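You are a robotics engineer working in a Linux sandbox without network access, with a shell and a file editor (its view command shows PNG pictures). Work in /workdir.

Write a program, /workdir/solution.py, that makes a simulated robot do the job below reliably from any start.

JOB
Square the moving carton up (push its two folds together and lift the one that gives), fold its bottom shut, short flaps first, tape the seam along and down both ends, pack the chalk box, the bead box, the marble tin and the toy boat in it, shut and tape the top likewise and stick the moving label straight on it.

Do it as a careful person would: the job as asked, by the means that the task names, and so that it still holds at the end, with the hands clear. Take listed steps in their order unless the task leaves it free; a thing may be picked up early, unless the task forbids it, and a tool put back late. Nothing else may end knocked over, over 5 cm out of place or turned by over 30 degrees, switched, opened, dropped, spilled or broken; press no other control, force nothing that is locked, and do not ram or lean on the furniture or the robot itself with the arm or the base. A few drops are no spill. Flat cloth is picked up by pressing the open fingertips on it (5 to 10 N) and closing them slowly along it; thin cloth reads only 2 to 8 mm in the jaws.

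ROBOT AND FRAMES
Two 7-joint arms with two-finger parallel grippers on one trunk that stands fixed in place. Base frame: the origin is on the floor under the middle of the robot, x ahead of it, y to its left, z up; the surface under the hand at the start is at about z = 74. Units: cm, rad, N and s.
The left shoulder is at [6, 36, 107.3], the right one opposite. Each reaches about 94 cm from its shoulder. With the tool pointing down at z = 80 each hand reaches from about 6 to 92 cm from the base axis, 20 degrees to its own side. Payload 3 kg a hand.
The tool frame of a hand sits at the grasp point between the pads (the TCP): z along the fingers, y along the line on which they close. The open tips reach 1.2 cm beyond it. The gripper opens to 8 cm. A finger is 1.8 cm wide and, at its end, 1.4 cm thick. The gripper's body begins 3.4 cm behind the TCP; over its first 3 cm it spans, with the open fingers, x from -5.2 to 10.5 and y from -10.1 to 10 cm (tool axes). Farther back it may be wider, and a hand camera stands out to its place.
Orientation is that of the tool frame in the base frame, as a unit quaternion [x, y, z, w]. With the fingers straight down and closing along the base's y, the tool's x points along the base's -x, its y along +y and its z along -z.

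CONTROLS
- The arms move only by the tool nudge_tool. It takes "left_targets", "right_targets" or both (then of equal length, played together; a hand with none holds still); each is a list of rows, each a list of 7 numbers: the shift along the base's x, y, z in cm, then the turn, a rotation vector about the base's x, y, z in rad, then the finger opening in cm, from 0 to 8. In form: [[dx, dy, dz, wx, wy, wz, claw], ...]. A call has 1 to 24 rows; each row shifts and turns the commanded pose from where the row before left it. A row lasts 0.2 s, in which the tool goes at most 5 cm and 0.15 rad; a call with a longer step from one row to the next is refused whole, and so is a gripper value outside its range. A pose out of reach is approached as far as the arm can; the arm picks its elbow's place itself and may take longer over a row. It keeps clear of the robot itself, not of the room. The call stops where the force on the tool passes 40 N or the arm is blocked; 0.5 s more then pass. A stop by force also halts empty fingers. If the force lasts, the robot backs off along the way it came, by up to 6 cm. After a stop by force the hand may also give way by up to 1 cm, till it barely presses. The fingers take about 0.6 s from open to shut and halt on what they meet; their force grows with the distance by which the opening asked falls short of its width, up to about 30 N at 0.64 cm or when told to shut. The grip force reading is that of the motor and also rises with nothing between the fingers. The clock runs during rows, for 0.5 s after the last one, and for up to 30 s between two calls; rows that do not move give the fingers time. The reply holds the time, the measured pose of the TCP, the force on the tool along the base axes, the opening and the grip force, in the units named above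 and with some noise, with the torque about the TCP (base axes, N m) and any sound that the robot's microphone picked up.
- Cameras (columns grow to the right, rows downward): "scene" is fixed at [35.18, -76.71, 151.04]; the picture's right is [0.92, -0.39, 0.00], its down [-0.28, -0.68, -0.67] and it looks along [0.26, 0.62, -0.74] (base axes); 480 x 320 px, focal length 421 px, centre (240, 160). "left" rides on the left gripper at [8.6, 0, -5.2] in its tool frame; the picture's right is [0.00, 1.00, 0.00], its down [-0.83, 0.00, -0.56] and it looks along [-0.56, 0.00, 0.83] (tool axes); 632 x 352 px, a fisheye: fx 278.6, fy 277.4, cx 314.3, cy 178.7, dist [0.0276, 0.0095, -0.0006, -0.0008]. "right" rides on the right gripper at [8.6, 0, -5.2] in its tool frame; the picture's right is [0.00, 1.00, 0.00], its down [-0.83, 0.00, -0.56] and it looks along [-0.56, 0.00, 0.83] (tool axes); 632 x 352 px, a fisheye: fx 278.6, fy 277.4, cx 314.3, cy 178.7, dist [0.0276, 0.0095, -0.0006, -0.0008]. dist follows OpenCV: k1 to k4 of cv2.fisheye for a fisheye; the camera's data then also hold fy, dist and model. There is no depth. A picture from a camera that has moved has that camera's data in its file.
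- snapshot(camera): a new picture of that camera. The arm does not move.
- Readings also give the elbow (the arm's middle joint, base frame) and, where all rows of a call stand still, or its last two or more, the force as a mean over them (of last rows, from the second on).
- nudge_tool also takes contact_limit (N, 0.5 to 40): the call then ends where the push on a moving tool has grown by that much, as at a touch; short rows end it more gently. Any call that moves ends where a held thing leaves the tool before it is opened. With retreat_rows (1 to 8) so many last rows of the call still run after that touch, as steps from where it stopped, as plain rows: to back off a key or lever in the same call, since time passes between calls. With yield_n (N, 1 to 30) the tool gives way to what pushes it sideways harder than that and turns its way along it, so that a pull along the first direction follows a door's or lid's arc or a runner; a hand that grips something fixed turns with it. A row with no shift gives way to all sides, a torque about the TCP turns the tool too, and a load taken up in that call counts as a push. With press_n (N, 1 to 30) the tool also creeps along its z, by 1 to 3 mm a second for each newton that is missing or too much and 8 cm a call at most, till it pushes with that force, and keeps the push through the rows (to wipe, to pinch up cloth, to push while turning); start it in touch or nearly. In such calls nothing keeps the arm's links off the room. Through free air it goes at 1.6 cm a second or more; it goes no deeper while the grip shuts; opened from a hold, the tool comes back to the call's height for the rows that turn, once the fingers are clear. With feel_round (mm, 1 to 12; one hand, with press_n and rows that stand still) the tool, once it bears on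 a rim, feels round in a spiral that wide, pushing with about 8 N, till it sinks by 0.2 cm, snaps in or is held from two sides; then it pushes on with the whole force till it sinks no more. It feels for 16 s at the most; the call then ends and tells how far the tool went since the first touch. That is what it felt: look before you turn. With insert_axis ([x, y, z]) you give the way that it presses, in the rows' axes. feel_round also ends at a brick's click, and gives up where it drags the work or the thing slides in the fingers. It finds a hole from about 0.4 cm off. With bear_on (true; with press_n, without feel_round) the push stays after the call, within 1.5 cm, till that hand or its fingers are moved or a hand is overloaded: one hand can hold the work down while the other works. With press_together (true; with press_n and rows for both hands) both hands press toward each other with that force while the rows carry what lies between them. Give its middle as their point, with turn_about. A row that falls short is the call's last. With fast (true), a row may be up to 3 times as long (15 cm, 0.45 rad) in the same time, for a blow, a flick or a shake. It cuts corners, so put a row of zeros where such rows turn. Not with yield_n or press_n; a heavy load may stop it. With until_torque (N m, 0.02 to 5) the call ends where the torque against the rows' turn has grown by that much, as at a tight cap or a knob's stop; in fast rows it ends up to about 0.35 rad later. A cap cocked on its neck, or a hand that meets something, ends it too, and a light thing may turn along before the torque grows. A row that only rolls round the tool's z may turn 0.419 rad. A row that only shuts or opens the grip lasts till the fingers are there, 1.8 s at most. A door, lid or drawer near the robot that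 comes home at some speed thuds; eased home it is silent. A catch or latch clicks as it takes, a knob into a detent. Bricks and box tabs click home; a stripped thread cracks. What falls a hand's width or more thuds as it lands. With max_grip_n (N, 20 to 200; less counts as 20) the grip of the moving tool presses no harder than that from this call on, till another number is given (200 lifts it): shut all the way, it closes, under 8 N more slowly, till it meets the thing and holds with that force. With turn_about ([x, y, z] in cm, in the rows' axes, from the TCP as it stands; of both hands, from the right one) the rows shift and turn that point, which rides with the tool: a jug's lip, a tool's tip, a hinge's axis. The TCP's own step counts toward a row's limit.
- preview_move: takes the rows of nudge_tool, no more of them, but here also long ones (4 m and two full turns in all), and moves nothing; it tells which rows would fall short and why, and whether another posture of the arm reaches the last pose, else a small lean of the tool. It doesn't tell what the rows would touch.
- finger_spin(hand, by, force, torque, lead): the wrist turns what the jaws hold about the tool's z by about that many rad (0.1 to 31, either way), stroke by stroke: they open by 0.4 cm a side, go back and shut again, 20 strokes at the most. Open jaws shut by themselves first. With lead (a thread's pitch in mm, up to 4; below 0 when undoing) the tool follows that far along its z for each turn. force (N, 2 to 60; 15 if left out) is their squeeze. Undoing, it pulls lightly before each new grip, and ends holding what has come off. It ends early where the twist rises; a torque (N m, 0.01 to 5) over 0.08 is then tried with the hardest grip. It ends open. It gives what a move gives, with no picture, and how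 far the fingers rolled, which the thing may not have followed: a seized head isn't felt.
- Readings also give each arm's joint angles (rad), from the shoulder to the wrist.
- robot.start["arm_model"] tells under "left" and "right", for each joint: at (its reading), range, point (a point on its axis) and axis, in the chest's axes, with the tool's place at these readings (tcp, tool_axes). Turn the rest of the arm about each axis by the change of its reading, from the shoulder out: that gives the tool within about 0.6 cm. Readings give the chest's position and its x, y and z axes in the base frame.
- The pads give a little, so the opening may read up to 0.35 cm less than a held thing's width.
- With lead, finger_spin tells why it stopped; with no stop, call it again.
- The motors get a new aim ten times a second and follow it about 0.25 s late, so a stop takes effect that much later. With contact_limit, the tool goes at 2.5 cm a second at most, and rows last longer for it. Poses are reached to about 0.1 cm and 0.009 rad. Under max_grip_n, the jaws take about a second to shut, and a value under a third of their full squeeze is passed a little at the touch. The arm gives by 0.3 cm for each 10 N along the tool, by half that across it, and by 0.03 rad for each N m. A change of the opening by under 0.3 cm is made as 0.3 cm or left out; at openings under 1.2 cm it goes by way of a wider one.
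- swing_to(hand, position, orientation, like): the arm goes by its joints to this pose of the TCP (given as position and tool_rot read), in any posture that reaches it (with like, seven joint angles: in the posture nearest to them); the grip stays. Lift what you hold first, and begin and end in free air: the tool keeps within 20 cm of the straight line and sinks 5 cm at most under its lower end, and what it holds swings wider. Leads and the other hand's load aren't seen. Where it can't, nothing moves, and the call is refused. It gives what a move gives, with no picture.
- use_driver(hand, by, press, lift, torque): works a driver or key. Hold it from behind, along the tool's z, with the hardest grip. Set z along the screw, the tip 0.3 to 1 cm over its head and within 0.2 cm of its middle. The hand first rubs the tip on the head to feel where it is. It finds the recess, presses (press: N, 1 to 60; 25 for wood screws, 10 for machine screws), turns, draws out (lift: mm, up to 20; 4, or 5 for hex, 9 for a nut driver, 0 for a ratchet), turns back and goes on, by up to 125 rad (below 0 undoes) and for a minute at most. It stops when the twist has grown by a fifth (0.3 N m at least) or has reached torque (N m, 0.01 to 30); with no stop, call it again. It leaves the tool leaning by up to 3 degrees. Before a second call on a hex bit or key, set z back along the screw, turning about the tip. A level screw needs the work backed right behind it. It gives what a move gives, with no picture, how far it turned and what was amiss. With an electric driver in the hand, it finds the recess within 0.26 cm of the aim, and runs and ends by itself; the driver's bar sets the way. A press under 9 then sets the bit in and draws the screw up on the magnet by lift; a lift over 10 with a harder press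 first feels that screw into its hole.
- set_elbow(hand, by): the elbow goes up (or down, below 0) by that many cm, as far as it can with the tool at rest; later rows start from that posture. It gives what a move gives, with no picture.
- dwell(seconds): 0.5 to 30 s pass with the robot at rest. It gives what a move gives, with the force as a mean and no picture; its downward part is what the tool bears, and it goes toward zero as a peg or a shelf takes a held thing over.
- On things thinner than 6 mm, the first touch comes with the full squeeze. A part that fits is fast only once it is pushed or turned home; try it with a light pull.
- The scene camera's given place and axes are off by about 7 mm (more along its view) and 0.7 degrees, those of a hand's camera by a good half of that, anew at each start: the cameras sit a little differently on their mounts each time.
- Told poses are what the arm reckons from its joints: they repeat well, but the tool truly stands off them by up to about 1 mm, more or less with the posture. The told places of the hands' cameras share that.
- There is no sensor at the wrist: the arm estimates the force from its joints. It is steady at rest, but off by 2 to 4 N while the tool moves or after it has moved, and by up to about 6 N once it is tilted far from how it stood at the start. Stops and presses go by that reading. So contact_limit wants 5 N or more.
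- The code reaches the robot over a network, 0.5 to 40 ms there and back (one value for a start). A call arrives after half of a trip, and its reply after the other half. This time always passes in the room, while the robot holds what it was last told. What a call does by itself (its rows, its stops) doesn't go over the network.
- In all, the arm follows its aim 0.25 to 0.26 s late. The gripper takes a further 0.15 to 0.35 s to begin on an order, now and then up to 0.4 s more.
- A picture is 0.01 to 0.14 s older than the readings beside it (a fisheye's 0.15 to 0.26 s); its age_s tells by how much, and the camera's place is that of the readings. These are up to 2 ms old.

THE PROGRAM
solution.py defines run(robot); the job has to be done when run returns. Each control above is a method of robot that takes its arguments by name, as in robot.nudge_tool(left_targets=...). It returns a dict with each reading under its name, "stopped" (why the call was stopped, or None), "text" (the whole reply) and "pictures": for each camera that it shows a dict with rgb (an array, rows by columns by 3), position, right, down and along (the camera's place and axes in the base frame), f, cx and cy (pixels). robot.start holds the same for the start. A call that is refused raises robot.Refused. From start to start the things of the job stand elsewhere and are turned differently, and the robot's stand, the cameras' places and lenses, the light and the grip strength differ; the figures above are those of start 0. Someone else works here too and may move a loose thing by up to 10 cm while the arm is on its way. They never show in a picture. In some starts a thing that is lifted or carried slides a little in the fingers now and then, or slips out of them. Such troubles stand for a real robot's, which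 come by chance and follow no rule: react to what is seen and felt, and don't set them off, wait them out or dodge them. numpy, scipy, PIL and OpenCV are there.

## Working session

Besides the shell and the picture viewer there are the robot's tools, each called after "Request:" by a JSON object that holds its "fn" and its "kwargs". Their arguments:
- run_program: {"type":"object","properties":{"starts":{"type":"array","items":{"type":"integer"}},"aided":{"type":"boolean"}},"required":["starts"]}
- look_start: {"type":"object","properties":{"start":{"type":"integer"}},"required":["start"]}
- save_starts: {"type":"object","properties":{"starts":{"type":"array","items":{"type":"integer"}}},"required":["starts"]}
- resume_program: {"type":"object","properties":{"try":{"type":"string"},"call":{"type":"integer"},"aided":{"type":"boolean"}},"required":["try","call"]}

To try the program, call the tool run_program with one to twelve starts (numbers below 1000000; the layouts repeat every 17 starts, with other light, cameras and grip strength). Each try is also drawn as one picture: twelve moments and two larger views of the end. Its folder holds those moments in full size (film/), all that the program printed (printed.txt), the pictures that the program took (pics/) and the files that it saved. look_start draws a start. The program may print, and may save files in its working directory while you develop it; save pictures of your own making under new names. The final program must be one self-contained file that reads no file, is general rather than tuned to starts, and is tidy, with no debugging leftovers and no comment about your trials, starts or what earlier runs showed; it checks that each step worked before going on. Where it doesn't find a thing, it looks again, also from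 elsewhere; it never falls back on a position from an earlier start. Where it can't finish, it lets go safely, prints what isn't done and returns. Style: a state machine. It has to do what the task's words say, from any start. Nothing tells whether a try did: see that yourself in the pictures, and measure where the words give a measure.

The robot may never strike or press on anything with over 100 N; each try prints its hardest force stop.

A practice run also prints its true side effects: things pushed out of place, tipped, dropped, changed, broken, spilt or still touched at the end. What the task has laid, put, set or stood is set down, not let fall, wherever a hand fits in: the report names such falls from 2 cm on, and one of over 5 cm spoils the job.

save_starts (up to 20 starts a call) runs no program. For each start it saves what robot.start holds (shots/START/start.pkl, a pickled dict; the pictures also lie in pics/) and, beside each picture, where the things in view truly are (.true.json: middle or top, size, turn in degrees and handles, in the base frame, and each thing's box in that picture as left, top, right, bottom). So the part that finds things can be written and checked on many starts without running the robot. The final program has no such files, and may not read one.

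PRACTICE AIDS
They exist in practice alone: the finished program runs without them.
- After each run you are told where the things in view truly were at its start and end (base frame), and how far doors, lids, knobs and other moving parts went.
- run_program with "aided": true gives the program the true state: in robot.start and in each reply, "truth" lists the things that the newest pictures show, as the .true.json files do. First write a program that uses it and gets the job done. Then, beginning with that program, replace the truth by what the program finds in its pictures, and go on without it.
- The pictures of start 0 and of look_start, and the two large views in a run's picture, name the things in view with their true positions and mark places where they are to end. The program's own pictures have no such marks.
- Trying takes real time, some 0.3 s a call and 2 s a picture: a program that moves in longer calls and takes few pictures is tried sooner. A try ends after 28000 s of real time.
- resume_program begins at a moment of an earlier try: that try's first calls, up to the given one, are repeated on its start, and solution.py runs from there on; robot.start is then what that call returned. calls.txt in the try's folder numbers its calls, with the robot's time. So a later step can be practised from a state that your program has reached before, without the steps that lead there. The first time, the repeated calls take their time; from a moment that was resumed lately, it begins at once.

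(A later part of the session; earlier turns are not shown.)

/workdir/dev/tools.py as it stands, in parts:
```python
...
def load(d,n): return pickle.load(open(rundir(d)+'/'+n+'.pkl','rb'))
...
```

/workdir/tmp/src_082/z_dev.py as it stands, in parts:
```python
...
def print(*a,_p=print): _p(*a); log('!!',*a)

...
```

```bash
cd /workdir; cat > tmp/t40.py <<'E'
import pickle,glob,sys
for st in sys.argv[1:]:
  print(st)
  for f in sorted(glob.glob('runs/082_start%s/*_*_[lr].pkl'%st)):
    n=f.split('/')[-1]
    if not any(k in n for k in ('hold_shut','take_gun','aim_gun','return_gun')): continue
    d=pickle.load(open(f,'rb')); s=d['state']
    tr={t['name']:t for t in d['truth'] or []}
    print(n,s['left_position'],s['left_force'],s['left_opening'],[ (k[14:],round(t['now'],1)) for k,t in tr.items() if 'now' in t and ('back' in k or 'front' in k) and 'bottom' in k])
    if int(n[:3])>230: break
E
python3 tmp/t40.py 334 343 337; grep -n -A12 "== hold_shut" runs/082_start334/log.txt | head -16 | cut -c1-130
```

```text
334
146_hold_shut_r.pkl [53.5, -3.4, 93.62] [-1.1, 0.6, 10.6] 7.95 [('front bottom flap', 85.3), ('back bottom flap', 85.6)]
149_take_gun_r.pkl [53.45, -3.43, 93.59] [0.5, 1.7, 11.1] 7.92 [('front bottom flap', 85.6), ('back bottom flap', 86.0)]
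153_take_gun_r.pkl [53.5, -3.41, 93.57] [-0.5, 1.8, 11.3] 7.92 [('front bottom flap', 86.0), ('back bottom flap', 86.3)]
156_take_gun_r.pkl [53.52, -3.44, 93.57] [0.0, 0.7, 10.3] 7.92 [('front bottom flap', 86.1), ('back bottom flap', 86.4)]
161_take_gun_r.pkl [53.47, -3.51, 93.93] [1.1, -0.5, 7.1] 8.01 [('front bottom flap', 80.3), ('back bottom flap', 80.9)]
165_take_gun_r.pkl [53.46, -3.51, 93.93] [0.5, 0.8, 8.1] 8.01 [('front bottom flap', 80.3), ('back bottom flap', 80.8)]
168_take_gun_r.pkl [53.46, -3.53, 93.94] [0.3, -0.6, 7.1] 8.01 [('front bottom flap', 80.2), ('back bottom flap', 80.7)]
173_take_gun_r.pkl [53.46, -3.53, 93.93] [0.9, -1.6, 7.1] 8.01 [('front bottom flap', 80.3), ('back bottom flap', 81.0)]
176_aim_gun_r.pkl [53.47, -3.53, 93.94] [0.1, -0.9, 7.8] 8.01 [('front bottom flap', 80.2), ('back bottom flap', 80.8)]
215_return_gun_r.pkl [63.76, 17.71, 103.13] [1.1, 1.3, -2.1] 5.97 [('front bottom flap', 87.9), ('back bottom flap', 87.7)]
222_return_gun_r.pkl [63.74, 17.71, 103.13] [1.0, 1.0, -0.2] 5.97 [('front bottom flap', 87.9), ('back bottom flap', 87.7)]
427_hold_shut_r.pkl [54.26, -3.75, 86.26] [0.8, 0.8, 10.8] 7.98 [('front bottom flap', 87.9), ('back bottom flap', 87.9)]
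343
146_hold_shut_r.pkl [52.88, 9.37, 93.46] [-2.8, 2.1, 11.4] 7.94 [('front bottom flap', 87.5), ('back bottom flap', 87.9)]
149_take_gun_r.pkl [52.89, 9.38, 93.47] [-0.4, 3.1, 10.1] 7.97 [('front bottom flap', 87.1), ('back bottom flap', 87.6)]
153_take_gun_r.pkl [52.9, 9.39, 93.48] [-0.4, 1.7, 9.9] 7.97 [('front bottom flap', 87.1), ('back bottom flap', 87.4)]
156_take_gun_r.pkl [52.91, 9.39, 93.46] [-0.6, 1.9, 9.9] 7.97 [('front bottom flap', 87.3), ('back bottom flap', 87.7)]
162_take_gun_r.pkl [52.95, 9.31, 93.79] [0.2, 0.9, 7.7] 7.99 [('front bottom flap', 82.5), ('back bottom flap', 83.0)]
166_take_gun_r.pkl [52.97, 9.34, 93.79] [-0.1, 0.6, 7.3] 7.99 [('front bottom flap', 82.5), ('back bottom flap', 82.9)]
169_take_gun_r.pkl [52.95, 9.3, 93.8] [0.2, 1.2, 7.6] 7.99 [('front bottom flap', 82.3), ('back bottom flap', 82.8)]
174_take_gun_r.pkl [52.95, 9.3, 93.8] [0.4, 1.0, 7.7] 7.99 [('front bottom flap', 82.3), ('back bottom flap', 82.9)]
177_aim_gun_r.pkl [52.94, 9.31, 93.8] [1.3, 1.0, 7.9] 7.99 [('front bottom flap', 82.4), ('back bottom flap', 82.9)]
216_return_gun_r.pkl [58.11, 32.19, 103.16] [-1.4, 2.3, -0.2] 5.98 [('front bottom flap', 87.7), ('back bottom flap', 87.8)]
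223_return_gun_r.pkl [58.11, 32.18, 103.16] [-1.4, 1.8, -0.9] 5.98 [('front bottom flap', 87.7), ('back bottom flap', 87.8)]
436_hold_shut_r.pkl [53.17, 10.09, 86.26] [-3.3, 3.2, 13.3] 7.97 [('front bottom flap', 87.8), ('back bottom flap', 87.8)]
337
142_hold_shut_r.pkl [53.32, -3.82, 93.61] [-0.6, 1.4, 10.3] 7.98 [('front bottom flap', 86.0), ('back bottom flap', 86.1)]
145_take_gun_r.pkl [53.33, -3.82, 93.61] [-0.1, 3.2, 10.4] 7.98 [('front bottom flap', 86.0), ('back bottom flap', 86.2)]
149_take_gun_r.pkl [53.35, -3.81, 93.59] [-1.8, 3.3, 10.4] 7.98 [('front bottom flap', 86.3), ('back bottom flap', 86.3)]
152_take_gun_r.pkl [53.34, -3.83, 93.6] [0.3, 1.2, 10.0] 7.98 [('front bottom flap', 86.2), ('back bottom flap', 86.3)]
157_take_gun_r.pkl [53.34, -3.83, 93.58] [0.4, 1.5, 9.9] 7.98 [('front bottom flap', 86.4), ('back bottom flap', 86.6)]
160_aim_gun_r.pkl [53.34, -3.83, 93.58] [0.5, 1.0, 9.5] 7.98 [('front bottom flap', 86.5), ('back bottom flap', 86.6)]
203_return_gun_r.pkl [63.33, 17.27, 103.49] [-1.2, 0.9, -0.6] 5.98 [('front bottom flap', 90.0), ('back bottom flap', 90.0)]
210_return_gun_r.pkl [63.33, 17.26, 103.48] [-0.3, 1.2, -1.8] 5.98 [('back bottom flap', 90.0), ('front bottom flap', 90.0)]
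419_hold_shut_r.pkl [53.62, -4.73, 86.16] [-2.2, 2.5, 9.6] 7.98 [('front bottom flap', 90.0), ('back bottom flap', 90.0)]
145:== hold_shut 137 179s
146-#139 182s L[54.9 -2.6 106.5] F[1.3 0.3 -0.4] o8.0 q[-0.75 0.87 1.60 2.06 -1.03 0.86 0.25] 
147-#140 183s L[54.8 -2.6 101.0] F[1.1 -0.1 0.3] o8.0 q[-0.70 0.90 1.49 2.10 -1.13 0.77 0.30] 
148-#141 185s L[53.6 -3.4 94.7] F[3.4 1.3 1.8] o8.0 q[-0.62 0.92 1.33 2.13 -1.27 0.66 0.40] 
149-#142 186s L[53.5 -3.5 93.5] F[-1.5 0.5 8.6] o7.9 q[-0.60 0.92 1.31 2.13 -1.29 0.64 0.42] 
150-#143 188s R[61.1 -22.5 105.4] F[0.6 2.0 1.6] o0.0 q[-1.40 0.83 1.71 2.30 -1.09 0.72 0.38] 
151-#145 191s R[63.7 -20.3 107.7] F[0.3 0.7 -0.5] o8.0 q[-0.95 1.05 1.68 1.76 -0.91 1.53 -1.27] 
152-   fit [57.7 -9.8 122.3 87.6 86.5 85.1 86.6 84.8] 0.94
153-   fit [57.7 -9.8 122.3 87.5 86.6 85.3 86.7 84.8] 0.94
154-   A bbf=86 btf=2 bw=93 fbf=85 lbf=90 lw=87 rbf=90 rw=87 ([51.0, -13.8, 86.6], -58.0, 90) [57.5, -9.7, 91.1]
155-== take_gun 146 191s
156-#148 194s R[56.8 -39.0 102.0] F[1.1 1.0 -0.4] o7.0 q[-1.72 1.32 1.81 2.48 -1.57 1.19 -2.29] 
157-   fit [57.1 -36.8 -2.6] 0.92
--
485:== hold_shut 418 541s
486-#420 545s L[55.5 -3.0 99.1] F[2.1 0.2 -0.7] o8.0 q[-0.53 0.55 1.20 2.14 -0.65 0.46 -0.03] 
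```

View /workdir/tmp/m1.png

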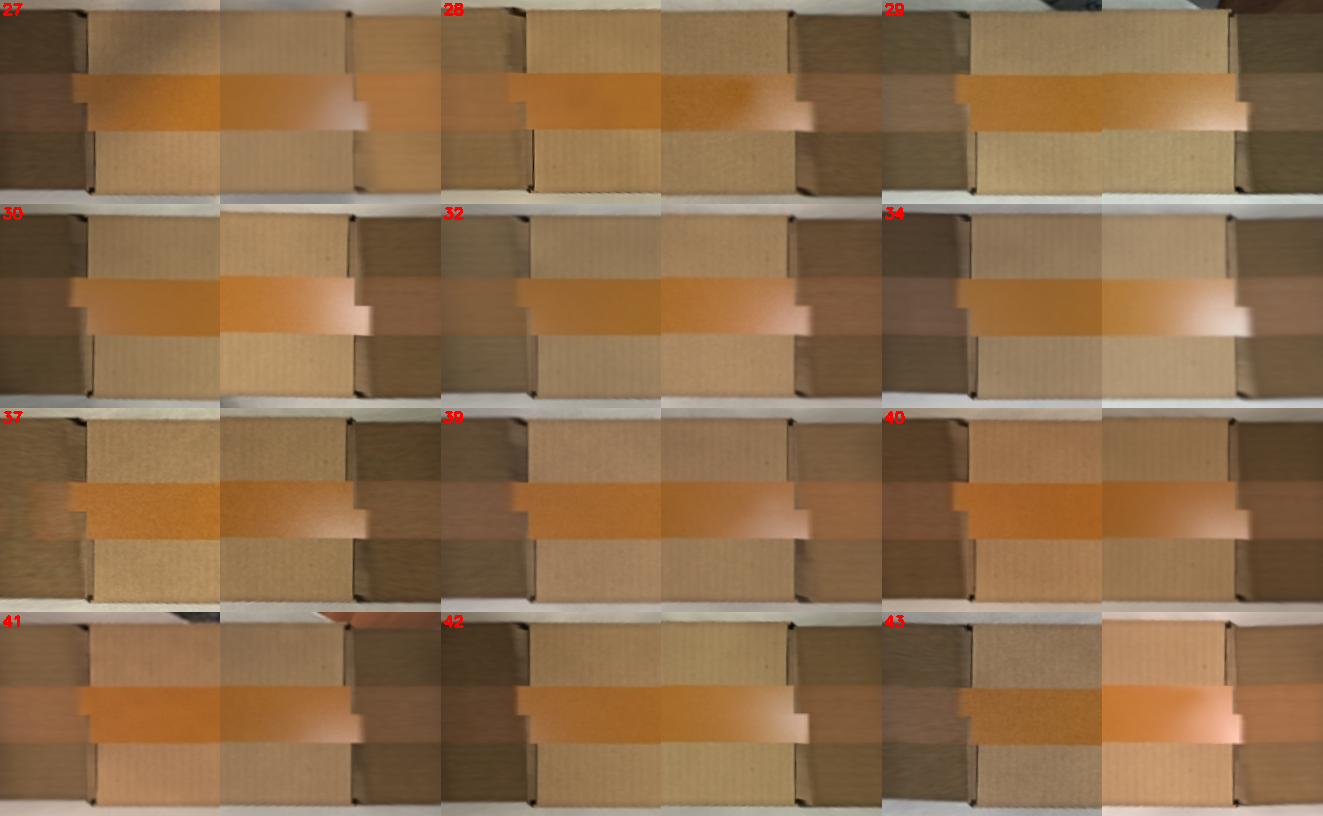

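View /workdir/tmp/m2.png

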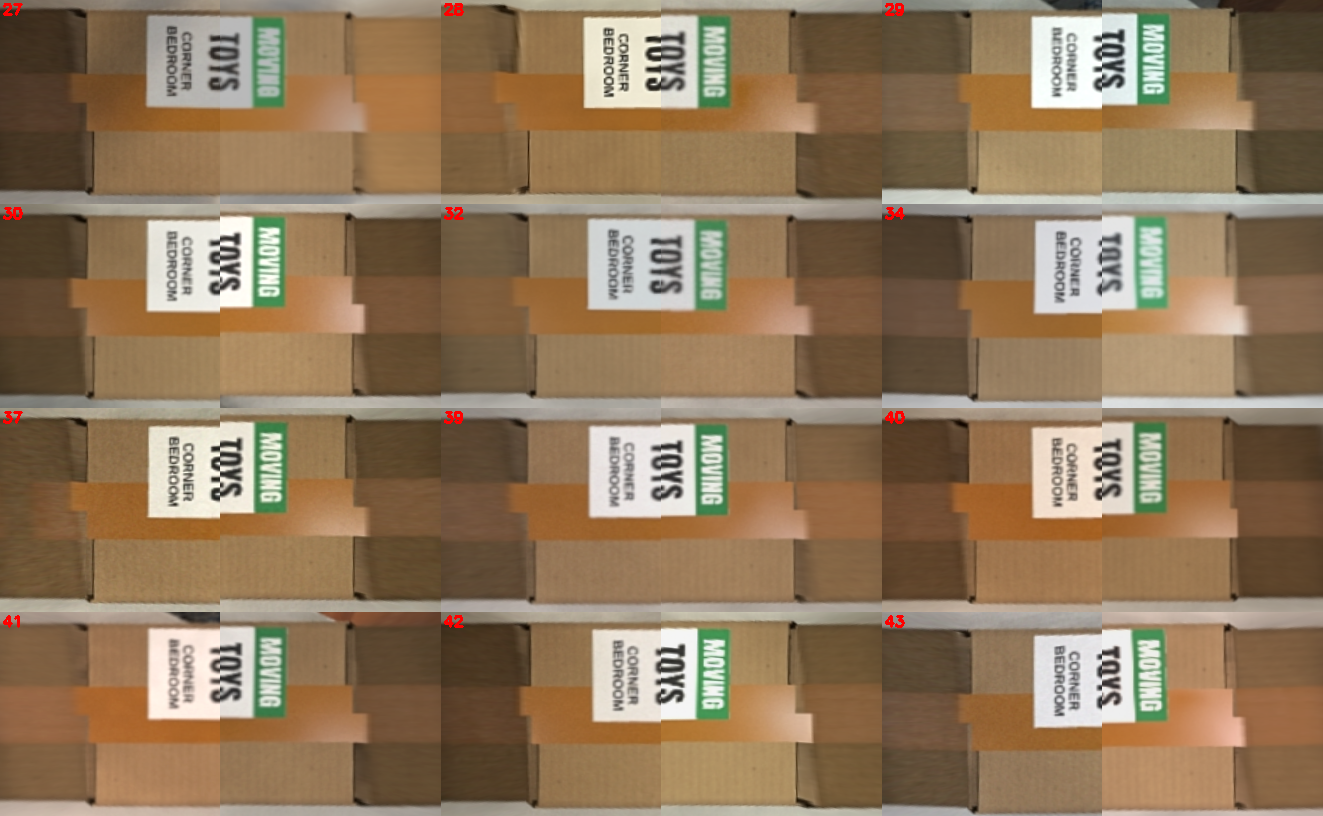

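```bash
cd /workdir; cat src/b_kin.py src/e_eyes.py
```

```text
# ---------------------------------------------------------------- arm kinematics (the left arm mirrors the right)

JOINT_LOW = vec(-2.86, -1.73, -2.86, 0.1, -2.86, -0.58, -3.65)
JOINT_HIGH = vec(2.86, 1.73, 2.86, 3.04, 2.86, 3.12, 2.08)
SHOULDER = vec(6, -36, 107.3)
UPPER_ARM, FOREARM, WRIST = vec(8.25, 0, 31.6), vec(-8.25, 0, 38.4), vec(-8.8, 0, 20.7)
MIRROR = {LEFT: vec(1, -1, 1), RIGHT: vec(1, 1, 1)}
HAND_POINTS = np.array([[0, 0, 1.2], [0, 10, -3.4], [0, -10, -3.4], [11, 0, -5], [0, 0, -14]])


def mirrored(hand, pose):
    m = MIRROR[hand]
    return pose[0] * m, pose[1] * np.outer(m, m)


def about_z(q):
    c, s, o = np.cos(q), np.sin(q), np.zeros_like(q)
    return np.moveaxis(np.array([[c, -s, o], [s, c, o], [o, o, o + 1]]), (0, 1), (-2, -1))


def about_y(q):
    c, s, o = np.cos(q), np.sin(q), np.zeros_like(q)
    return np.moveaxis(np.array([[c, o, s], [o, o + 1, o], [-s, o, c]]), (0, 1), (-2, -1))


def forward(q):
    """Tool position and orientation, elbow, wrist and link orientations of the right arm."""
    links = [about_z(q[..., 0])]
    for i, about in enumerate((about_y, about_z, about_y, about_z, about_y, about_z), 1):
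        links.append(links[-1] @ about(q[..., i]))
    elbow = SHOULDER + links[2] @ UPPER_ARM
    wrist = elbow + links[3] @ FOREARM
    return wrist + links[5] @ WRIST, links[6], elbow, wrist, links


def postures(hand, pose, samples=160):
    """The postures that reach a pose with the second joint positive, over the range of the last joint."""
    p, axes = mirrored(hand, pose)
    q7 = np.linspace(JOINT_LOW[6], JOINT_HIGH[6], samples)
    link6 = axes @ about_z(-q7)
    wrist = p - SHOULDER - link6 @ WRIST
    upper, fore = np.linalg.norm(UPPER_ARM), np.linalg.norm(FOREARM)
    found = []
    with np.errstate(invalid="ignore", divide="ignore"):
        q4 = 0.467 + np.arccos(((wrist ** 2).sum(1) - upper ** 2 - fore ** 2) / (2 * upper * fore))
        in4, in6 = about_y(-q4) @ UPPER_ARM + FOREARM, np.einsum("nji,nj->ni", link6, wrist)
        roll = np.arcsin(-in6[:, 1] / in4[:, 0])
        for q5 in (roll, (2 * np.pi - roll) % (2 * np.pi) - np.pi):
            q6 = np.arctan2(in4[:, 0] * np.cos(q5), in4[:, 2]) - np.arctan2(in6[:, 0], in6[:, 2])
            q6 = (q6 + 2) % (2 * np.pi) - 2
            m = link6 @ about_y(-q6) @ about_z(-q5) @ about_y(-q4)
            found.append(np.stack([np.arctan2(m[:, 1, 2], m[:, 0, 2]), np.arccos(m[:, 2, 2]),
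                                   np.arctan2(m[:, 2, 1], -m[:, 2, 0]), q4, q5, q6, q7], 1))
        q = np.concatenate(found)
        return q[((q > JOINT_LOW) & (q < JOINT_HIGH)).all(1)]


def ease(q):
    """How far a posture is from the joints' ends, the table, the other arm's base and an upright upper arm."""
    _, _, elbow, wrist, _ = forward(q)
    other_base = np.linalg.norm(wrist[..., :2] - vec(6, 36), axis=-1)
    return np.minimum.reduce([np.minimum(q - JOINT_LOW, JOINT_HIGH - q).min(-1), (elbow[..., 2] - 96) / 30,
                              (wrist[..., 2] - 83) / 20, (other_base - 18) / 20, (-14 - elbow[..., 1]) / 30,
                              q[..., 1] - 0.1])


def follow(hand, q, poses):
    """The least ease on the way, and the last posture, of arms that follow poses with the least joint motion."""
    worst = ease(q)
    for pose in dense(poses, 3, 0.12):
        p, axes = mirrored(hand, pose)
        for last in (False, False, True):
            tcp, now, elbow, wrist, links = forward(q)
            error = np.c_[(p - tcp) / 30, Rotation.from_matrix(axes @ now.transpose(0, 2, 1)).as_rotvec()]
            if last:
                worst = np.minimum(worst, ease(q) - 20 * np.linalg.norm(error, axis=1))
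                break
            axis = np.stack([link[..., 1 if i % 2 else 2] for i, link in enumerate(links)], 1)
            origin = np.stack([elbow * 0 + SHOULDER] * 3 + [elbow, wrist, wrist, tcp], 1)
            jt = np.concatenate([np.cross(axis, tcp[:, None] - origin) / 30, axis], 2)
            q = q + (jt @ np.linalg.solve(jt.transpose(0, 2, 1) @ jt + 1e-4 * np.eye(6), error[..., None]))[..., 0]
    return worst, q


def best_ease(hand, poses):
    choices = postures(hand, poses[0], 60)
    return follow(hand, choices, poses)[0].max() if len(choices) else -np.inf


def body_points(hand, q, load=None):
    tcp, axes, elbow, wrist, _ = forward(q)
    points = (HAND_POINTS if load is None else np.r_[HAND_POINTS, load]) * MIRROR[hand]
    points = tcp[..., None, :] + np.einsum("...ij,nj->...ni", axes, points)
    return np.concatenate([points, np.stack([elbow, (elbow + wrist) / 2, wrist], -2)], -2) * MIRROR[hand]


def stops(first, last):
    """Postures on the straight way between two, so close that the tool neither swings wide nor sags between them."""
    tcp = forward(np.linspace(first, last, 11))[0]
    wide = np.linalg.norm(tcp - np.linspace(tcp[0], tcp[-1], 11), axis=1).max()
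    if wide < 14 and tcp[:, 2].min() > min(tcp[0, 2], tcp[-1, 2]) - 3 and np.abs(last - first).max() < 2.5:
        return [last]
    return stops(first, (first + last) / 2) + stops((first + last) / 2, last)


def joint_path(hand, poses, link=0.3):
    """One posture for each of closely spaced poses, where the elbow and wrist may shift freely on the way."""
    found = [postures(hand, pose, 240) for pose in poses]
    if not all(len(q) for q in found):
        return None
    stage = np.concatenate([np.full(len(q), i) for i, q in enumerate(found)])
    q = np.concatenate(found)
    room = ease(q)
    pairs = cKDTree(np.c_[q, stage * link * 0.6]).query_pairs(link * 1.2, output_type="ndarray")
    pairs = pairs[(np.abs(np.diff(stage[pairs], axis=1))[:, 0] <= 1) & (room[pairs].min(1) > 0.03)]
    cost = (np.linalg.norm(q[pairs[:, 0]] - q[pairs[:, 1]], axis=1) + 0.02) * (1 + (0.3 / room[pairs].min(1)) ** 2)
    total, before, _ = dijkstra(coo_matrix((cost, pairs.T), (len(q),) * 2), False, np.flatnonzero(stage == 0),
                                return_predecessors=True, min_only=True)
    ends = np.flatnonzero(stage == len(poses) - 1)
    node = ends[np.argmin(total[ends])]
    if not np.isfinite(total[node]):
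        return None
    path = {}
    while node >= 0:
        path[stage[node]] = q[node]
        node = before[node]
    return [path[i] for i in range(len(poses))]




# ---------------------------------------------------------------- finding things

class Eyes:
    def __init__(self, arms):
        self.arms = arms
        self.cameras = {hand: Camera() for hand in HANDS}
        self.first, self.newest, self.boards = [], [], {}

    def look(self, hands=HANDS):
        at = {hand: (*self.arms.pose(hand), self.arms.opening(hand)) for hand in HANDS}
        self.newest = [View(self.cameras[hand], self.arms.picture(hand), at[hand], at[OTHER[hand]]) for hand in hands]
        return self.newest

    def seek(self, hands, find):
        """Finds something in new pictures. Where it does not show, the hands look again from other places."""
        home = {hand: self.arms.aim[hand] for hand in hands}
        for shift in ((-4, 3, 4), (4, -3, 9), (-6, -5, 14), None):
            try:
                return find(self.look(hands))
            except Trouble:
                if shift is None:
                    raise
                self.arms.move({hand: [raised(home[hand], shift)] for hand in hands}, strict=False)

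    def layout(self, views):
        """Fits of the flat carton and of the boards on either side of it."""
        fits = []
        for shape, colour, size, side in ((flat_carton, "card", (37, 25), 0), (board, "yellow", (35, 30), 1),
                                          (board, "brown", (35, 30), -1)):
            area = (fits[0].place(0, 0, 1) + vec(3, 37 * side, 0), 36) if side else (vec(65, 0, TABLE + 1), 72)
            place, filled = find_patch(views, colour, size, *area, 0.6)
            if filled < 0.15:
                raise Trouble("nothing %s is in view" % colour)
            ways = [Fit(shape, colour, views, place.moved(yaw=yaw).values, (9, 9, 30), 1) for yaw in (0, 90)]
            fits.append(max(ways, key=lambda fit: settle([fit], (10, 6)).agreement))
        return fits

    @staticmethod
    def by_slots(flat, views):
        """The flat carton's place, headed away from the fold that is nearer to its upper slots."""
        def darkness(place):
            points = np.array([[place(a - 3.5, side * b, 1) for a in np.arange(-2, 2.1, 0.2)]
                               for side in (-1, 1) for b in np.arange(6, 12, 0.5)])
            light = np.concatenate([view.sample(view.tint[..., 2], at)[view.sample(view.free, at).min(1) > 0.9]
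                                    for view, at in ((view, view.project(points)) for view in views)])
            return np.mean(np.median(light, 1) - light.min(1)) if len(light) else 0.15

        return max((flat, flat.moved(yaw=180)), key=darkness).facing(-90, 360)

    def survey(self):
        self.first = self.look()
        return self.layout(self.first)[0].place

    def calibrate(self):
        """Looks a second time with the hands turned, which shows how the cameras sit on their mounts."""
        views = self.first + self.look()
        fits = self.layout(views)
        settle(fits, (6, 4, 4), list(self.cameras.values()))
        flat, yellow, brown = (fit.place for fit in fits)
        if min(fit.agreement for fit in fits) < 0.5 or fits[0].agreement < 0.7:
            raise Trouble("the views of the table disagree")
        if abs(yellow.x - brown.x) > 14 or min(yellow.y - flat.y, flat.y - brown.y) < 24:
            raise Trouble("the boards are not seen beside the carton")
        self.boards = {"yellow": yellow, "brown": brown}
        return self.by_slots(flat, views)

    def front(self):
        return self.boards["brown"].x - 17.5

    def lane(self):
        """The free stretch of y between the near halves of the boards."""
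        rim = np.array([(17.5 * a, 15 * b) for s in np.linspace(-1, 1, 40) for t in (-1, 1) for a, b in ((s, t), (t, s))])
        brown, yellow = (np.array([self.boards[name](*p) for p in rim]) for name in ("brown", "yellow"))
        return brown[brown[:, 0] < self.front() + 18, 1].max(), yellow[yellow[:, 0] < self.front() + 18, 1].min()

    @staticmethod
    def locate(what, shape, colour, views, guesses, spread, enough=0.6, choices=()):
        """Fits a shape where it is expected or, failing that, round there. Its last values may have choices."""
        fits = []
        for reach, swing in ((0, 0), (3, 10), (12, 40)):
            for values in guesses:
                fit = Fit(shape, colour, views, values, spread)
                fits.append(settle([fit.search(reach, swing) if reach else fit]))
                for which, some in enumerate(choices, len(values) - len(choices)):
                    fit.sweep(which, some)
                if choices:
                    settle([fit])
            best = max(fits, key=lambda fit: fit.agreement)
            if best.agreement > enough + 0.1:
                break
        if best.agreement < enough:
            raise Trouble("the %s is not where it should be" % what)
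        return best

    def confirm(self, what, hands, shape, colour, values, spread=()):
        """A last look before the touch, in case someone has moved the thing."""
        fit = settle([Fit(shape, colour, self.look(hands), values, (1, 1, 3, *spread), 0.4)])
        if fit.agreement < 0.25 or np.hypot(*(fit.values - values)[:2]) > 1.3:
            raise Trouble("the %s is no longer where it was" % what)

    @staticmethod
    def either_way(what, shape, colour, views, patch, offset, enough):
        """Fits a small level shape whose origin lies an offset ahead of a patch, which may be headed either way."""
        fits = [Fit(shape, colour, views, way.moved(a=offset).values, (3, 3, 15), 0.4)
                for way in (patch, patch.moved(yaw=180))]
        best = max((settle([fit.search(1.6, 15)]) for fit in fits), key=lambda fit: fit.support)
        if best.agreement < enough:
            raise Trouble("the %s is not in view" % what)
        return best

    def lying(self, hands, fold):
        """The place of the lying carton's left fold, and how far it is open."""
        def find(views):
            fit = self.locate("carton", lying_carton, "card", views, [(*fold.values, shear) for shear in (2, 20, 46)],
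                              (5, 5, 15, 5))
            if len(hands) > 1:
                self.boards["yellow"] = self.locate("toys' board", board, "yellow", views, [self.boards["yellow"].values],
                                                    (3, 3, 5), 0.4).place
            return fit.place, fit.values[3]

        return self.seek(hands, find)

    def box(self, hands, bottom_up, guesses, choices=()):
        """The place of the standing carton, the angle between its walls and the angles of its upper flaps."""
        fit = self.seek(hands, lambda views: self.locate("carton", partial(standing_carton, bottom_up), "card", views,
                                                         guesses, (3, 3, 10, 10, *[15] * 4), 0.55, choices))
        return fit.place, fit.values[3], fit.values[4:]

    def untaped(self, box, top):
        """The parts of the shut carton where the colour over the seam does not stand out from the card beside it."""
        def taped(point):
            def stands_out(view):
                pixels = view.project(point + np.outer((-4, 4, -0.9, 0.9), box.b))
                tints = view.sample(view.tint, pixels) * vec(2, 1, 0.5)
                return view.sample(view.free, pixels).min() * np.linalg.norm(tints[2:] - tints[:2], axis=1).min() > 0.07

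            return any(stands_out(view) for view, side in zip(self.newest, SIDE.values())
                       if side * box.local(point)[0] > -11)

        parts = {"seam": [box(a, 0, top) for a in steps(-10, 10, 1)]}
        parts.update({hand + " end": [box(side * (11 + CARD), 0, top - z) for z in steps(1.4, 3.6, 0.2)]
                      for hand, side in SIDE.items()})
        return [name for name, points in parts.items() if np.mean([taped(point) for point in points]) < 0.7]

    def floor(self, place):
        """The height of what a thing at a place lies on."""
        return BOARD * any((np.abs(board.local(place())[:2]) < (18, 15.5)).all() for board in self.boards.values())

    def gun_height(self, place):
        return self.floor(place.moved(a=6)) + GUN_HEIGHT

    def gun(self, around, reach):
        def find(views):
            handle, _ = find_patch(views, "red", (13, 2.6), around(0, 0, BOARD + GUN_HEIGHT + 1), reach, 0.4)
            gun = self.either_way("tape gun", partial(level, GUN, BOARD + GUN_HEIGHT), "red", views, handle, 3.9, 0.6).place
            return self.locate("tape gun", partial(level, GUN, self.gun_height(gun)), "red", views, [gun.values],
                               (3, 3, 15), 0.4).place

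        return self.seek([RIGHT], find)

    def gun_in_hand(self):
        """The gun's pose in the right hand's axes: it can slide along the pads and turn between them."""
        def held(along, up, pitch):
            return compose(inverse(GUN_GRIP), (vec(along, 0, up), turn(Y, pitch)))

        hand, views = self.arms.pose(RIGHT), self.look([RIGHT])
        fits = [Fit(lambda *slip: posed(HUB, compose(hand, held(*slip))), "red", views, (0, 0, pitch),
                    (2, 0.25, 10), 0.25) for pitch in (0, -14, 14)]
        fit = max(fits, key=lambda fit: settle([fit], (40, 20, 8, 4)).agreement - abs(fit.prior[2]) / 200)
        if fit.agreement < 0.25:
            raise Trouble("the tape gun is not seen in the hand")
        return held(*fit.values)

    def toy(self, toy, around, reach):
        def find(views):
            patch, _ = find_patch(views, toy.colour, toy.size, around(0, 0, BOARD + toy.grip), reach, 0.3, False)
            return self.either_way(toy.name, partial(level, toy.slabs, self.floor(patch)), toy.colour, views, patch, 0,
                                   0.5).place

        return self.seek([LEFT], find)

    def confirm_toy(self, toy, place):
        """From near by, the toy's walls mirror the board, so the area of its colour tells more than its outline."""
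        view, = self.look([LEFT])
        pixels = grid(vec(*view.centre, 0), 200, 170, 4)[..., :2].reshape(-1, 2)
        inside, free = covered(view, level(toy.slabs, self.floor(place), *place.values), pixels), view.sample(view.free, pixels)
        if (view.sample(view.like(toy.colour), pixels) * free) @ (2 * inside - 1) < 0.35 * free @ inside:
            raise Trouble("the %s is no longer where it was" % toy.name)

    def packed(self, toy, box):
        """Whether the toy shows inside the carton."""
        place, filled = find_patch(self.look([LEFT]), toy.colour, (3, 2.5), box(0, 0, 4), 14, 0.4, False)
        return filled > 0.4 and (np.abs(box.local(place())[:2]) < (11, 7.5)).all()

    def label(self, hand, around, height):
        """The place of the label that lies flat at a height."""
        def find(views):
            band, _ = find_patch(views, "green", (2.8, 7.6), around(0, 0, height), 20, 0.3, False)
            return self.either_way("label", partial(level, LABEL, height), "label", views, band, -4.3, 0.55).place

        return self.seek([hand], find)

    def label_in_hand(self):
        """The label's pose in the right hand's axes."""
        def held(along, aside, twist):
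            return compose(inverse(LABEL_GRIP), (vec(along, aside, 0), turn(UP, twist)))

        hand = self.arms.pose(RIGHT)
        fit = Fit(lambda *slip: posed(posed(BAND, (0 * X, turn(Y, slip[3]))), compose(hand, held(*slip[:3]))), "green",
                  self.look([LEFT]), (0, 0, 0, 9), (1, 2, 15, 4), 0.25)
        if settle([fit], (40, 20, 8, 4)).agreement < 0.5:
            raise Trouble("the label is not seen in the hand")
        return held(*fit.values[:3])
```

```bash
cd /workdir; cat src/d_view.py
```

```text
# ---------------------------------------------------------------- pictures

# A tint holds the logs of red over green, of green over blue and of green, all against the white table.
TINT = np.array([[1, 0, 0], [-1, 1, 1], [0, -1, 0]], np.float32)
CARD_TINT, YELLOW_TINT, BROWN_TINT = vec(0.186, 0.28, -0.43), vec(0.1, 0.475, -0.28), vec(0.19, 0.132, -0.9)
GLARE = 248

# The hue of a colour's tint, the hue's spread, and the least and most saturation.
COLOURS = {"card": (57, 13, 0.17, 0.62), "yellow": (79, 11, 0.25, 0.9), "brown": (34, 14, 0.11, 0.45),
           "blue": (-133, 22, 0.25, 3), "purple": (-64, 25, 0.25, 3), "red": (3, 20, 0.45, 3),
           "teal": (-178, 22, 0.25, 3), "green": (151, 18, 0.4, 3)}
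HAND_BALLS = [*((0, y, -6.5, 3.9) for y in (-7.5, -3.7, 0, 3.7, 7.5)), (9, 0, -6.8, 3.6),
              *((0, 0, z, 5.2) for z in (-12, -17, -22, -27))]


class Camera:
    """What is learnt about a hand's camera: its white, and a shift and turn of its mount in its own axes."""

    def __init__(self):
        self.white, self.mount = None, np.zeros(6)


class View:
    """A picture from a hand's camera."""

    def __init__(self, camera, picture, own, other):
        self.camera, self.position = camera, np.array(picture["position"], float)
        self.axes = Rotation.from_matrix(np.column_stack([picture[k] for k in ("right", "down", "along")])).as_matrix()
        self.focal, self.centre = vec(picture["f"], picture["fy"]), vec(picture["cx"], picture["cy"])
        self.lens = np.r_[np.array(picture["dist"], float)[::-1], 1]
        self.rgb = cv2.GaussianBlur(np.asarray(picture["rgb"], np.float32), (0, 0), 0.8)
        self.free = self.unblocked(own, other)
        light = np.log(self.rgb + 4)
        if camera.white is None:
            camera.white = self.balance(light)
        light -= camera.white @ np.linalg.inv(TINT)
        self.tint = np.where(self.rgb > GLARE, light.max(2, keepdims=True), light) @ TINT

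    def balance(self, light):
        """The camera's white. The table may be too bright to show it, so it is told from the card."""
        pixels = self.project(grid(vec(65, 0, TABLE), 32, 60, 1))
        tints = self.sample(light, pixels)[self.sample(self.free * (self.rgb.max(2) < GLARE), pixels) > 0.9] @ TINT
        near, casts = cKDTree(tints[:, :2]).query_ball_point, grid(vec(0.05, 0.08, 0), 0.24, 0.2, 0.01).reshape(-1, 3)
        votes = sum(np.sqrt(near((casts + tint)[:, :2], 0.03, return_length=True))
                    for tint in (0 * X, CARD_TINT, YELLOW_TINT, BROWN_TINT))
        card = tints[near((casts[np.argmax(votes)] + CARD_TINT)[:2], 0.05)]
        if len(card) < 150:
            raise Trouble("the carton is not in view")
        return (np.median(card, 0) - CARD_TINT).astype(np.float32)

    def unblocked(self, own, other):
        """Where the picture shows neither the lens's rim nor a hand; each is a position, axes and an opening."""
        free = np.zeros(self.rgb.shape[:2], np.uint8)
        cv2.circle(free, tuple(map(int, self.centre)), int(self.focal[0] * 1.1), 1, -1)
        free[-22:] = free[:3] = 0
        for side in (-1, 1):
            finger = [(x, side * (own[2] / 2 + y), z) for x in (-1.1, 1.1) for y, z in
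                      ((-0.2, 1.35), (1.6, 1.35), (-0.2, -1.2), (3.3, -2), (0.3, -3.4), (4.5, -3.4))]
            corners = self.project(own[0] + np.array(finger) @ own[1].T).astype(np.int32)
            cv2.fillConvexPoly(free, cv2.convexHull(corners), 0)
        fingers = [(0, side * (other[2] / 2 + radius - 0.5), z, radius) for side in (-1, 1)
                   for z, radius in ((0.4, 1.2), (-1, 1.3), (-2.6, 1.7))]
        for *middle, radius in fingers + HAND_BALLS:
            point = other[0] + other[1] @ middle
            if unit(point - self.position) @ self.axes[:, 2] > 0.1:
                size = self.focal[0] * radius / np.linalg.norm(point - self.position)
                cv2.circle(free, tuple(map(int, self.project(point))), int(size), 0, -1)
        return cv2.erode(free, np.ones((9, 9), np.uint8)).astype(np.float32)

    def eye(self, mount=None):
        mount = self.camera.mount if mount is None else mount
        return self.position + self.axes @ mount[:3], self.axes @ Rotation.from_rotvec(mount[3:]).as_matrix()

    def project(self, points, mount=None):
        position, axes = self.eye(mount)
        d = (points - position) @ axes
        off = np.hypot(d[..., 0], d[..., 1]) + 1e-9
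        angle = np.minimum(np.arctan2(off, d[..., 2]), 1.6)
        return self.centre + self.focal * d[..., :2] * (angle * np.polyval(self.lens, angle ** 2) / off)[..., None]

    def rays(self, pixels):
        d = (pixels - self.centre) / self.focal
        angle = bent = np.linalg.norm(d, axis=-1, keepdims=True) + 1e-9
        for _ in range(5):
            angle = bent / np.polyval(self.lens, angle ** 2)
        return np.concatenate([d * np.sin(angle) / bent, np.cos(angle)], -1) @ self.eye()[1].T

    @staticmethod
    def sample(image, pixels):
        where = pixels.reshape(len(pixels), -1, 2).astype(np.float32)
        return cv2.remap(image, where, None, cv2.INTER_LINEAR).reshape(pixels.shape[:-1] + image.shape[2:])

    def like(self, colour):
        """How much each pixel has a colour, from 0 to 1."""
        warm, sunny, bright = np.moveaxis(self.tint, 2, 0)
        if colour == "card":
            warm = np.where(self.rgb[..., 0] > GLARE, np.maximum(warm, sunny * CARD_TINT[0] / CARD_TINT[1]), warm)
        strength = np.hypot(warm, sunny)
        if colour == "white":
            return np.clip((0.2 - strength) / 0.1, 0, 1) * np.clip((bright + 0.9) / 0.5, 0, 1)
        if colour == "label":
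            return np.minimum(1, self.like("white") + self.like("green"))
        hue, spread, least, most = COLOURS[colour]
        off = wrap(np.degrees(np.arctan2(sunny, warm)) - hue) / spread
        return (np.clip((strength - least) / 0.12 + 0.5, 0, 1) * np.clip((most - strength) / 0.12 + 0.5, 0, 1)
                / (1 + off ** 4)).astype(np.float32)


def grid(middle, half_x, half_y, cell):
    x, y = np.meshgrid(np.arange(-half_x, half_x + 0.01, cell), np.arange(-half_y, half_y + 0.01, cell))
    return middle + np.stack([x, y, 0 * x], -1)


def find_patch(views, colour, size, middle, reach, cell, plain=True):
    """The place, and how well it is filled, of the level rectangle within reach that best covers a colour."""
    points = grid(middle, reach, reach, cell)
    pixels = [view.project(points) for view in views]
    seen = [view.sample(view.free, at) * (np.abs(points[..., 0] - 62) < 38) for view, at in zip(views, pixels)]
    score = sum(s * view.sample(1 - (1 - view.like(colour)) * (1.2 + 0.6 * plain * view.like("white")), at)
                for view, at, s in zip(views, pixels, seen))
    score = score / np.maximum(sum(seen), 1)
    best, centre = (-1, None), ((len(points) - 1) / 2,) * 2
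    for yaw in range(-90, 90, 3):
        spin = cv2.getRotationMatrix2D(centre, yaw, 1)
        filled = cv2.blur(cv2.warpAffine(score, spin, score.shape), [int(s / cell) | 1 for s in size])
        _, most, _, at = cv2.minMaxLoc(filled)
        if most > best[0]:
            best = most, Place(*middle[:2], yaw).moved(*(np.array(at) - centre) * cell)
    return best[1], best[0]


# ---------------------------------------------------------------- fitting shapes to outlines
# A shape is an array of slabs, each a corner and three edges.

def block(x, y, z):
    return np.array([[(x[0], y[0], z[0]), (x[1] - x[0]) * X, (y[1] - y[0]) * Y, (z[1] - z[0]) * UP]])


def disc(x, y, radius, z):
    bar = block(0.978 * radius * vec(-1, 1), 0.262 * radius * vec(-1, 1), z)
    return np.concatenate([posed(bar, (vec(x, y, 0), turn(UP, yaw))) for yaw in range(0, 180, 30)])


def posed(slabs, pose):
    return slabs @ pose[1].T + np.outer(vec(1, 0, 0, 0), pose[0])


def level(slabs, height, x, y, yaw):
    return posed(slabs, Place(x, y, yaw).pose(height))


def covered(view, slabs, pixels):
    """Whether the rays through some pixels meet any of the slabs."""
    own = np.linalg.inv(slabs[:, 1:])
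    start = np.einsum("si,sij->sj", view.eye()[0] - slabs[:, 0], own)[:, None]
    along = np.einsum("ni,sij->snj", view.rays(pixels), own) + 1e-12
    first, second = -start / along, (1 - start) / along
    return (np.minimum(first, second).max(2) < np.maximum(first, second).min(2)).any(0)


def on_slabs(slabs, index, shares):
    return slabs[index, 0] + np.einsum("ni,nij->nj", shares, slabs[index, 1:])


def outline(view, slabs, spacing):
    """Points of a shape's outline in a view: their slab, their place on it, their pixel and the outward direction."""
    eyes = np.einsum("si,sij->sj", view.eye()[0] - slabs[:, 0], np.linalg.inv(slabs[:, 1:]))
    found = []
    for i, eye in enumerate(eyes):
        facing = eye < 0, eye > 1
        for k, m, n in ((0, 1, 2), (1, 2, 0), (2, 0, 1)):
            count = int(np.linalg.norm(slabs[i, k + 1]) / spacing)
            for s, t in ((0, 0), (0, 1), (1, 0), (1, 1)):
                if count and facing[s][m] != facing[t][n]:
                    rows = np.zeros((count, 7))
                    rows[:, [0, 1 + m, 1 + n, 4 + k]] = i, s, t, 1
                    rows[:, 1 + k] = (np.arange(count) + 0.5) / count
                    found.append(rows)
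    found = np.concatenate(found)
    index, shares, edge = found[:, 0].astype(int), found[:, 1:4], found[:, 4:]
    pixels = view.project(on_slabs(slabs, index, shares))
    along = view.project(on_slabs(slabs, index, shares + 0.01 * edge)) - pixels
    inward = view.project(on_slabs(slabs, index, shares + 0.05 * (0.5 - shares) * (1 - edge))) - pixels
    normals = along[:, ::-1] * vec(1, -1) / (np.linalg.norm(along, axis=1, keepdims=True) + 1e-9)
    normals *= -np.sign((normals * inward).sum(1, keepdims=True))
    keep = (view.sample(view.free, pixels) > 0.9) & ~covered(view, slabs, pixels + 2.5 * normals)
    return index[keep], shares[keep], pixels[keep], normals[keep]


def edges(view, like, pixels, normals, reach):
    """How far outward from each pixel a colour ends, and how clearly."""
    offsets = np.arange(-reach - 4, reach + 4.1, 0.5)
    lines = pixels[:, None] + normals[:, None] * offsets[:, None]
    colour, rgb = view.sample(like, lines), view.sample(view.rgb, lines)
    step = (colour[:, :-16] + colour[:, 3:-13] - colour[:, 13:-3] - colour[:, 16:]) / 2
    step *= view.sample(view.free, lines)[:, 8:-8]
    sharp = np.linalg.norm(rgb[:, 6:-10] - rgb[:, 10:-6], axis=2)
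    best = np.argmax(step * np.sqrt(sharp) * (1 - 0.4 * np.abs(offsets[8:-8]) / reach), 1)
    return offsets[8:-8][best], np.clip(step[np.arange(len(best)), best], 0, 1)


class Fit:
    """Values of a shape that make its outline meet the ends of a colour in some views."""

    def __init__(self, shape, colour, views, values, spread, spacing=0.8):
        self.shape, self.views, self.spacing = shape, views, spacing
        self.likes = [view.like(colour) for view in views]
        self.prior, self.spread = np.array(values, float), np.array(spread, float)
        self.values, self.pairs, self.agreement, self.support = self.prior, [], 0.0, 0.0

    @property
    def place(self):
        return Place(*self.values[:3])

    def match(self, reach):
        slabs, self.pairs, agree = self.shape(*self.values), [], [np.zeros(12)]
        for view, like in zip(self.views, self.likes):
            index, shares, pixels, normals = outline(view, slabs, self.spacing)
            if len(index):
                offset, weight = edges(view, like, pixels, normals, reach)
                self.pairs.append((view, index, shares, pixels + offset[:, None] * normals, normals, weight))
                agree.append((np.abs(offset) < 2.1) & (weight > 0.25))
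        self.agreement, self.support = np.concatenate(agree).mean(), (np.concatenate(agree) - 0.4).sum()

    def search(self, reach, swing):
        """Takes the first three values, a level place, to the best within a distance and an angle."""
        slabs, middle = self.shape(*self.values), vec(*self.values[:2], 0)
        shifts, yaws = grid(0 * UP, reach, reach, 0.8).reshape(-1, 1, 3), np.arange(-swing, swing + 1, 5)
        score = np.zeros((len(yaws), len(shifts)))
        for view, like in zip(self.views, self.likes):
            index, shares, _, normals = outline(view, slabs, 2 * self.spacing)
            for row, yaw in zip(score, yaws if len(index) else ()):
                pixels = view.project((on_slabs(slabs, index, shares) - middle) @ turn(UP, yaw).T + middle + shifts)
                step = view.sample(like, pixels - 7 * normals) - view.sample(like, pixels + 7 * normals)
                row += (step * view.sample(view.free, pixels)).sum(1)
        i, j = np.unravel_index(np.argmax(score), score.shape)
        self.prior = self.values = np.r_[self.values[:3] + vec(*shifts[j, 0, :2], yaws[i]), self.values[3:]]
        return self

    def sweep(self, which, choices):
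        """Takes one of the values to the best of some choices."""
        def evidence(choice):
            slabs, total = self.shape(*np.where(np.arange(len(self.values)) == which, choice, self.values)), 0
            for view, like in zip(self.views, self.likes):
                _, _, pixels, normals = outline(view, slabs, 2 * self.spacing)
                if len(pixels):
                    total += sum((view.sample(like, pixels - k * normals) - view.sample(like, pixels + k * normals)
                                  - 0.4).sum() for k in (4, 9))
            return total

        self.prior = self.values = self.values.copy()
        self.values[which] = max(choices, key=evidence)

    def misses(self, values, mounts, scale):
        slabs, out = self.shape(*values), [(values - self.prior) / self.spread * 3]
        for view, index, shares, pixels, normals, weight in self.pairs:
            miss = ((view.project(on_slabs(slabs, index, shares), mounts.get(view.camera)) - pixels) * normals).sum(1)
            out.append(weight * np.sign(miss) * scale * np.sqrt(np.log1p((miss / scale) ** 2)))
        return np.concatenate(out)


def settle(fits, reaches=(14, 8, 4, 4), cameras=()):
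    """Refines some fits together, and with them the mounts of some cameras."""
    play = vec(0.27, 0.27, 0.27, 0.005, 0.005, 0.005)
    cuts = np.cumsum([len(fit.values) for fit in fits] + [6] * len(cameras))[:-1]
    for reach in reaches:
        def misses(values):
            parts = np.split(values, cuts)
            mounts = {camera: part * play for camera, part in zip(cameras, parts[len(fits):])}
            return np.concatenate([fit.misses(part, mounts, reach / 4) for fit, part in zip(fits, parts)]
                                  + [3 * part for part in parts[len(fits):]])

        for fit in fits:
            fit.match(reach)
        start = np.concatenate([fit.values for fit in fits] + [camera.mount / play for camera in cameras])
        parts = np.split(least_squares(misses, start, max_nfev=6, x_scale="jac").x, cuts)
        for fit, part in zip(fits, parts):
            fit.values = part
        for camera, part in zip(cameras, parts[len(fits):]):
            camera.mount = part * play
    for fit in fits:
        fit.match(4)
    return fits[0]


# ---------------------------------------------------------------- the shapes of the things

def carton(origin, u, v, shear, first=(0, 0, 0, 0), second=(0, 0, 0, 0)):
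    """Walls and flaps round the carton's middle; u is along a long wall. The flaps' angles are inward from straight."""
    w = np.cross(u, v)
    long, short = 22 * u, 15 * (cos(shear) * u + sin(shear) * v)
    corner, slabs = origin - (long + short) / 2, []
    for i, side in enumerate((long, short, -long, -short)):
        out = unit(np.cross(side, w))
        slabs.append([corner - WALL / 2 * w, side, CARD * out, WALL * w])
        for end, angle in ((w, first[i]), (-w, second[i])):
            thick = CARD * (out * cos(angle) + end * sin(angle))
            slabs.append([corner + (WALL * end + 0.5 * unit(side) + CARD * out - thick) / 2, side - 0.5 * unit(side),
                          thick, FLAP * (end * cos(angle) - out * sin(angle))])
        corner = corner + side
    return np.array(slabs)


def lying_carton(x, y, yaw, shear=2):
    """Placed by its left fold."""
    fold = Place(x, y, yaw)
    return carton(fold(11 + 7.5 * cos(shear), 0, CARD + 7.5 * sin(shear)), fold.a, UP, shear)


def flat_carton(x, y, yaw):
    return lying_carton(*Place(x, y, yaw)(-18.5)[:2], yaw)


def standing_carton(bottom_up, x, y, yaw, shear, *flaps):
    """The upper flaps are in the order of their sides: b, -a, -b, a."""
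    box = Place(x, y, yaw)
    middle = box(0, 0, RIM[bottom_up] - WALL / 2)
    return carton(middle, -box.a, -box.b, shear, flaps, [0 if bottom_up else 90] * 4)


board = partial(level, block((-17.5, 17.5), (-15, 15), (0, BOARD)), 0)

# The label has its green band toward x. The fingertips hold it at NIP, which is its origin while it is held.
LABEL, FEEDER, NIP = block((-5.7, 5.7), (-3.8, 3.8), (-0.02, 0)), 8.6, -3.9
BAND = block((2.85 - NIP, 5.7 - NIP), (-3.8, 3.8), (-0.02, 0))
LABEL_GRIP = -1.2 * X, tool(X, -Y)

# The gun's frame has its origin where the handle is held, x toward the roller and z along the roll's axis.
HUB = disc(8.4, 2.67, 3.7, (2.3, 2.6))
GUN = np.concatenate([block((-10.3, 2.6), (-1, 1), (-1.8, 1.2)), HUB])
GUN_HEIGHT, ROLLER = 2.9, vec(19.05, -3.3, 0)
GUN_GRIP = np.zeros(3), turn(Y, -27) @ np.diag([1.0, -1, -1])
GUN_POINTS = np.array([ROLLER, (8.4, 8.2, 0), (-10.3, 0, 0)]) @ GUN_GRIP[1]


# A toy is held with the TCP at a height over its foot; its slot is where the TCP goes in the carton: a, b, z, and the
# hand's roll and lean, which keep its body and camera off the rim.
Toy = namedtuple("Toy", "name colour size slabs grip slot")
HULL = np.concatenate([block((-4.2, 3.2), (-2, 2), (0, 1.7)), [[(0.4, 0, 0), (2.8, -2, 0), (2.8, 2, 0), 1.7 * UP]]])
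TOYS = (Toy("chalk box", "blue", (9.2, 5.4), block((-4.6, 4.6), (-2.7, 2.7), (0, 2.6)), 2.4, (0, -0.8, 2.95, 0, 22)),
        Toy("bead box", "purple", (7.8, 5), block((-3.9, 3.9), (-2.5, 2.5), (0, 3.4)), 3.3, (6.2, 0.8, 4.9, 23, 11)),
        Toy("marble tin", "red", (5.4, 5.4), disc(0, 0, 2.7, (0, 3.5)), 3.4, (-6.1, 0.8, 5.2, -21, 11)),
        Toy("toy boat", "teal", (8.6, 4), HULL, 1.8, (0, -0.3, 4.85, 0, 16)))
```

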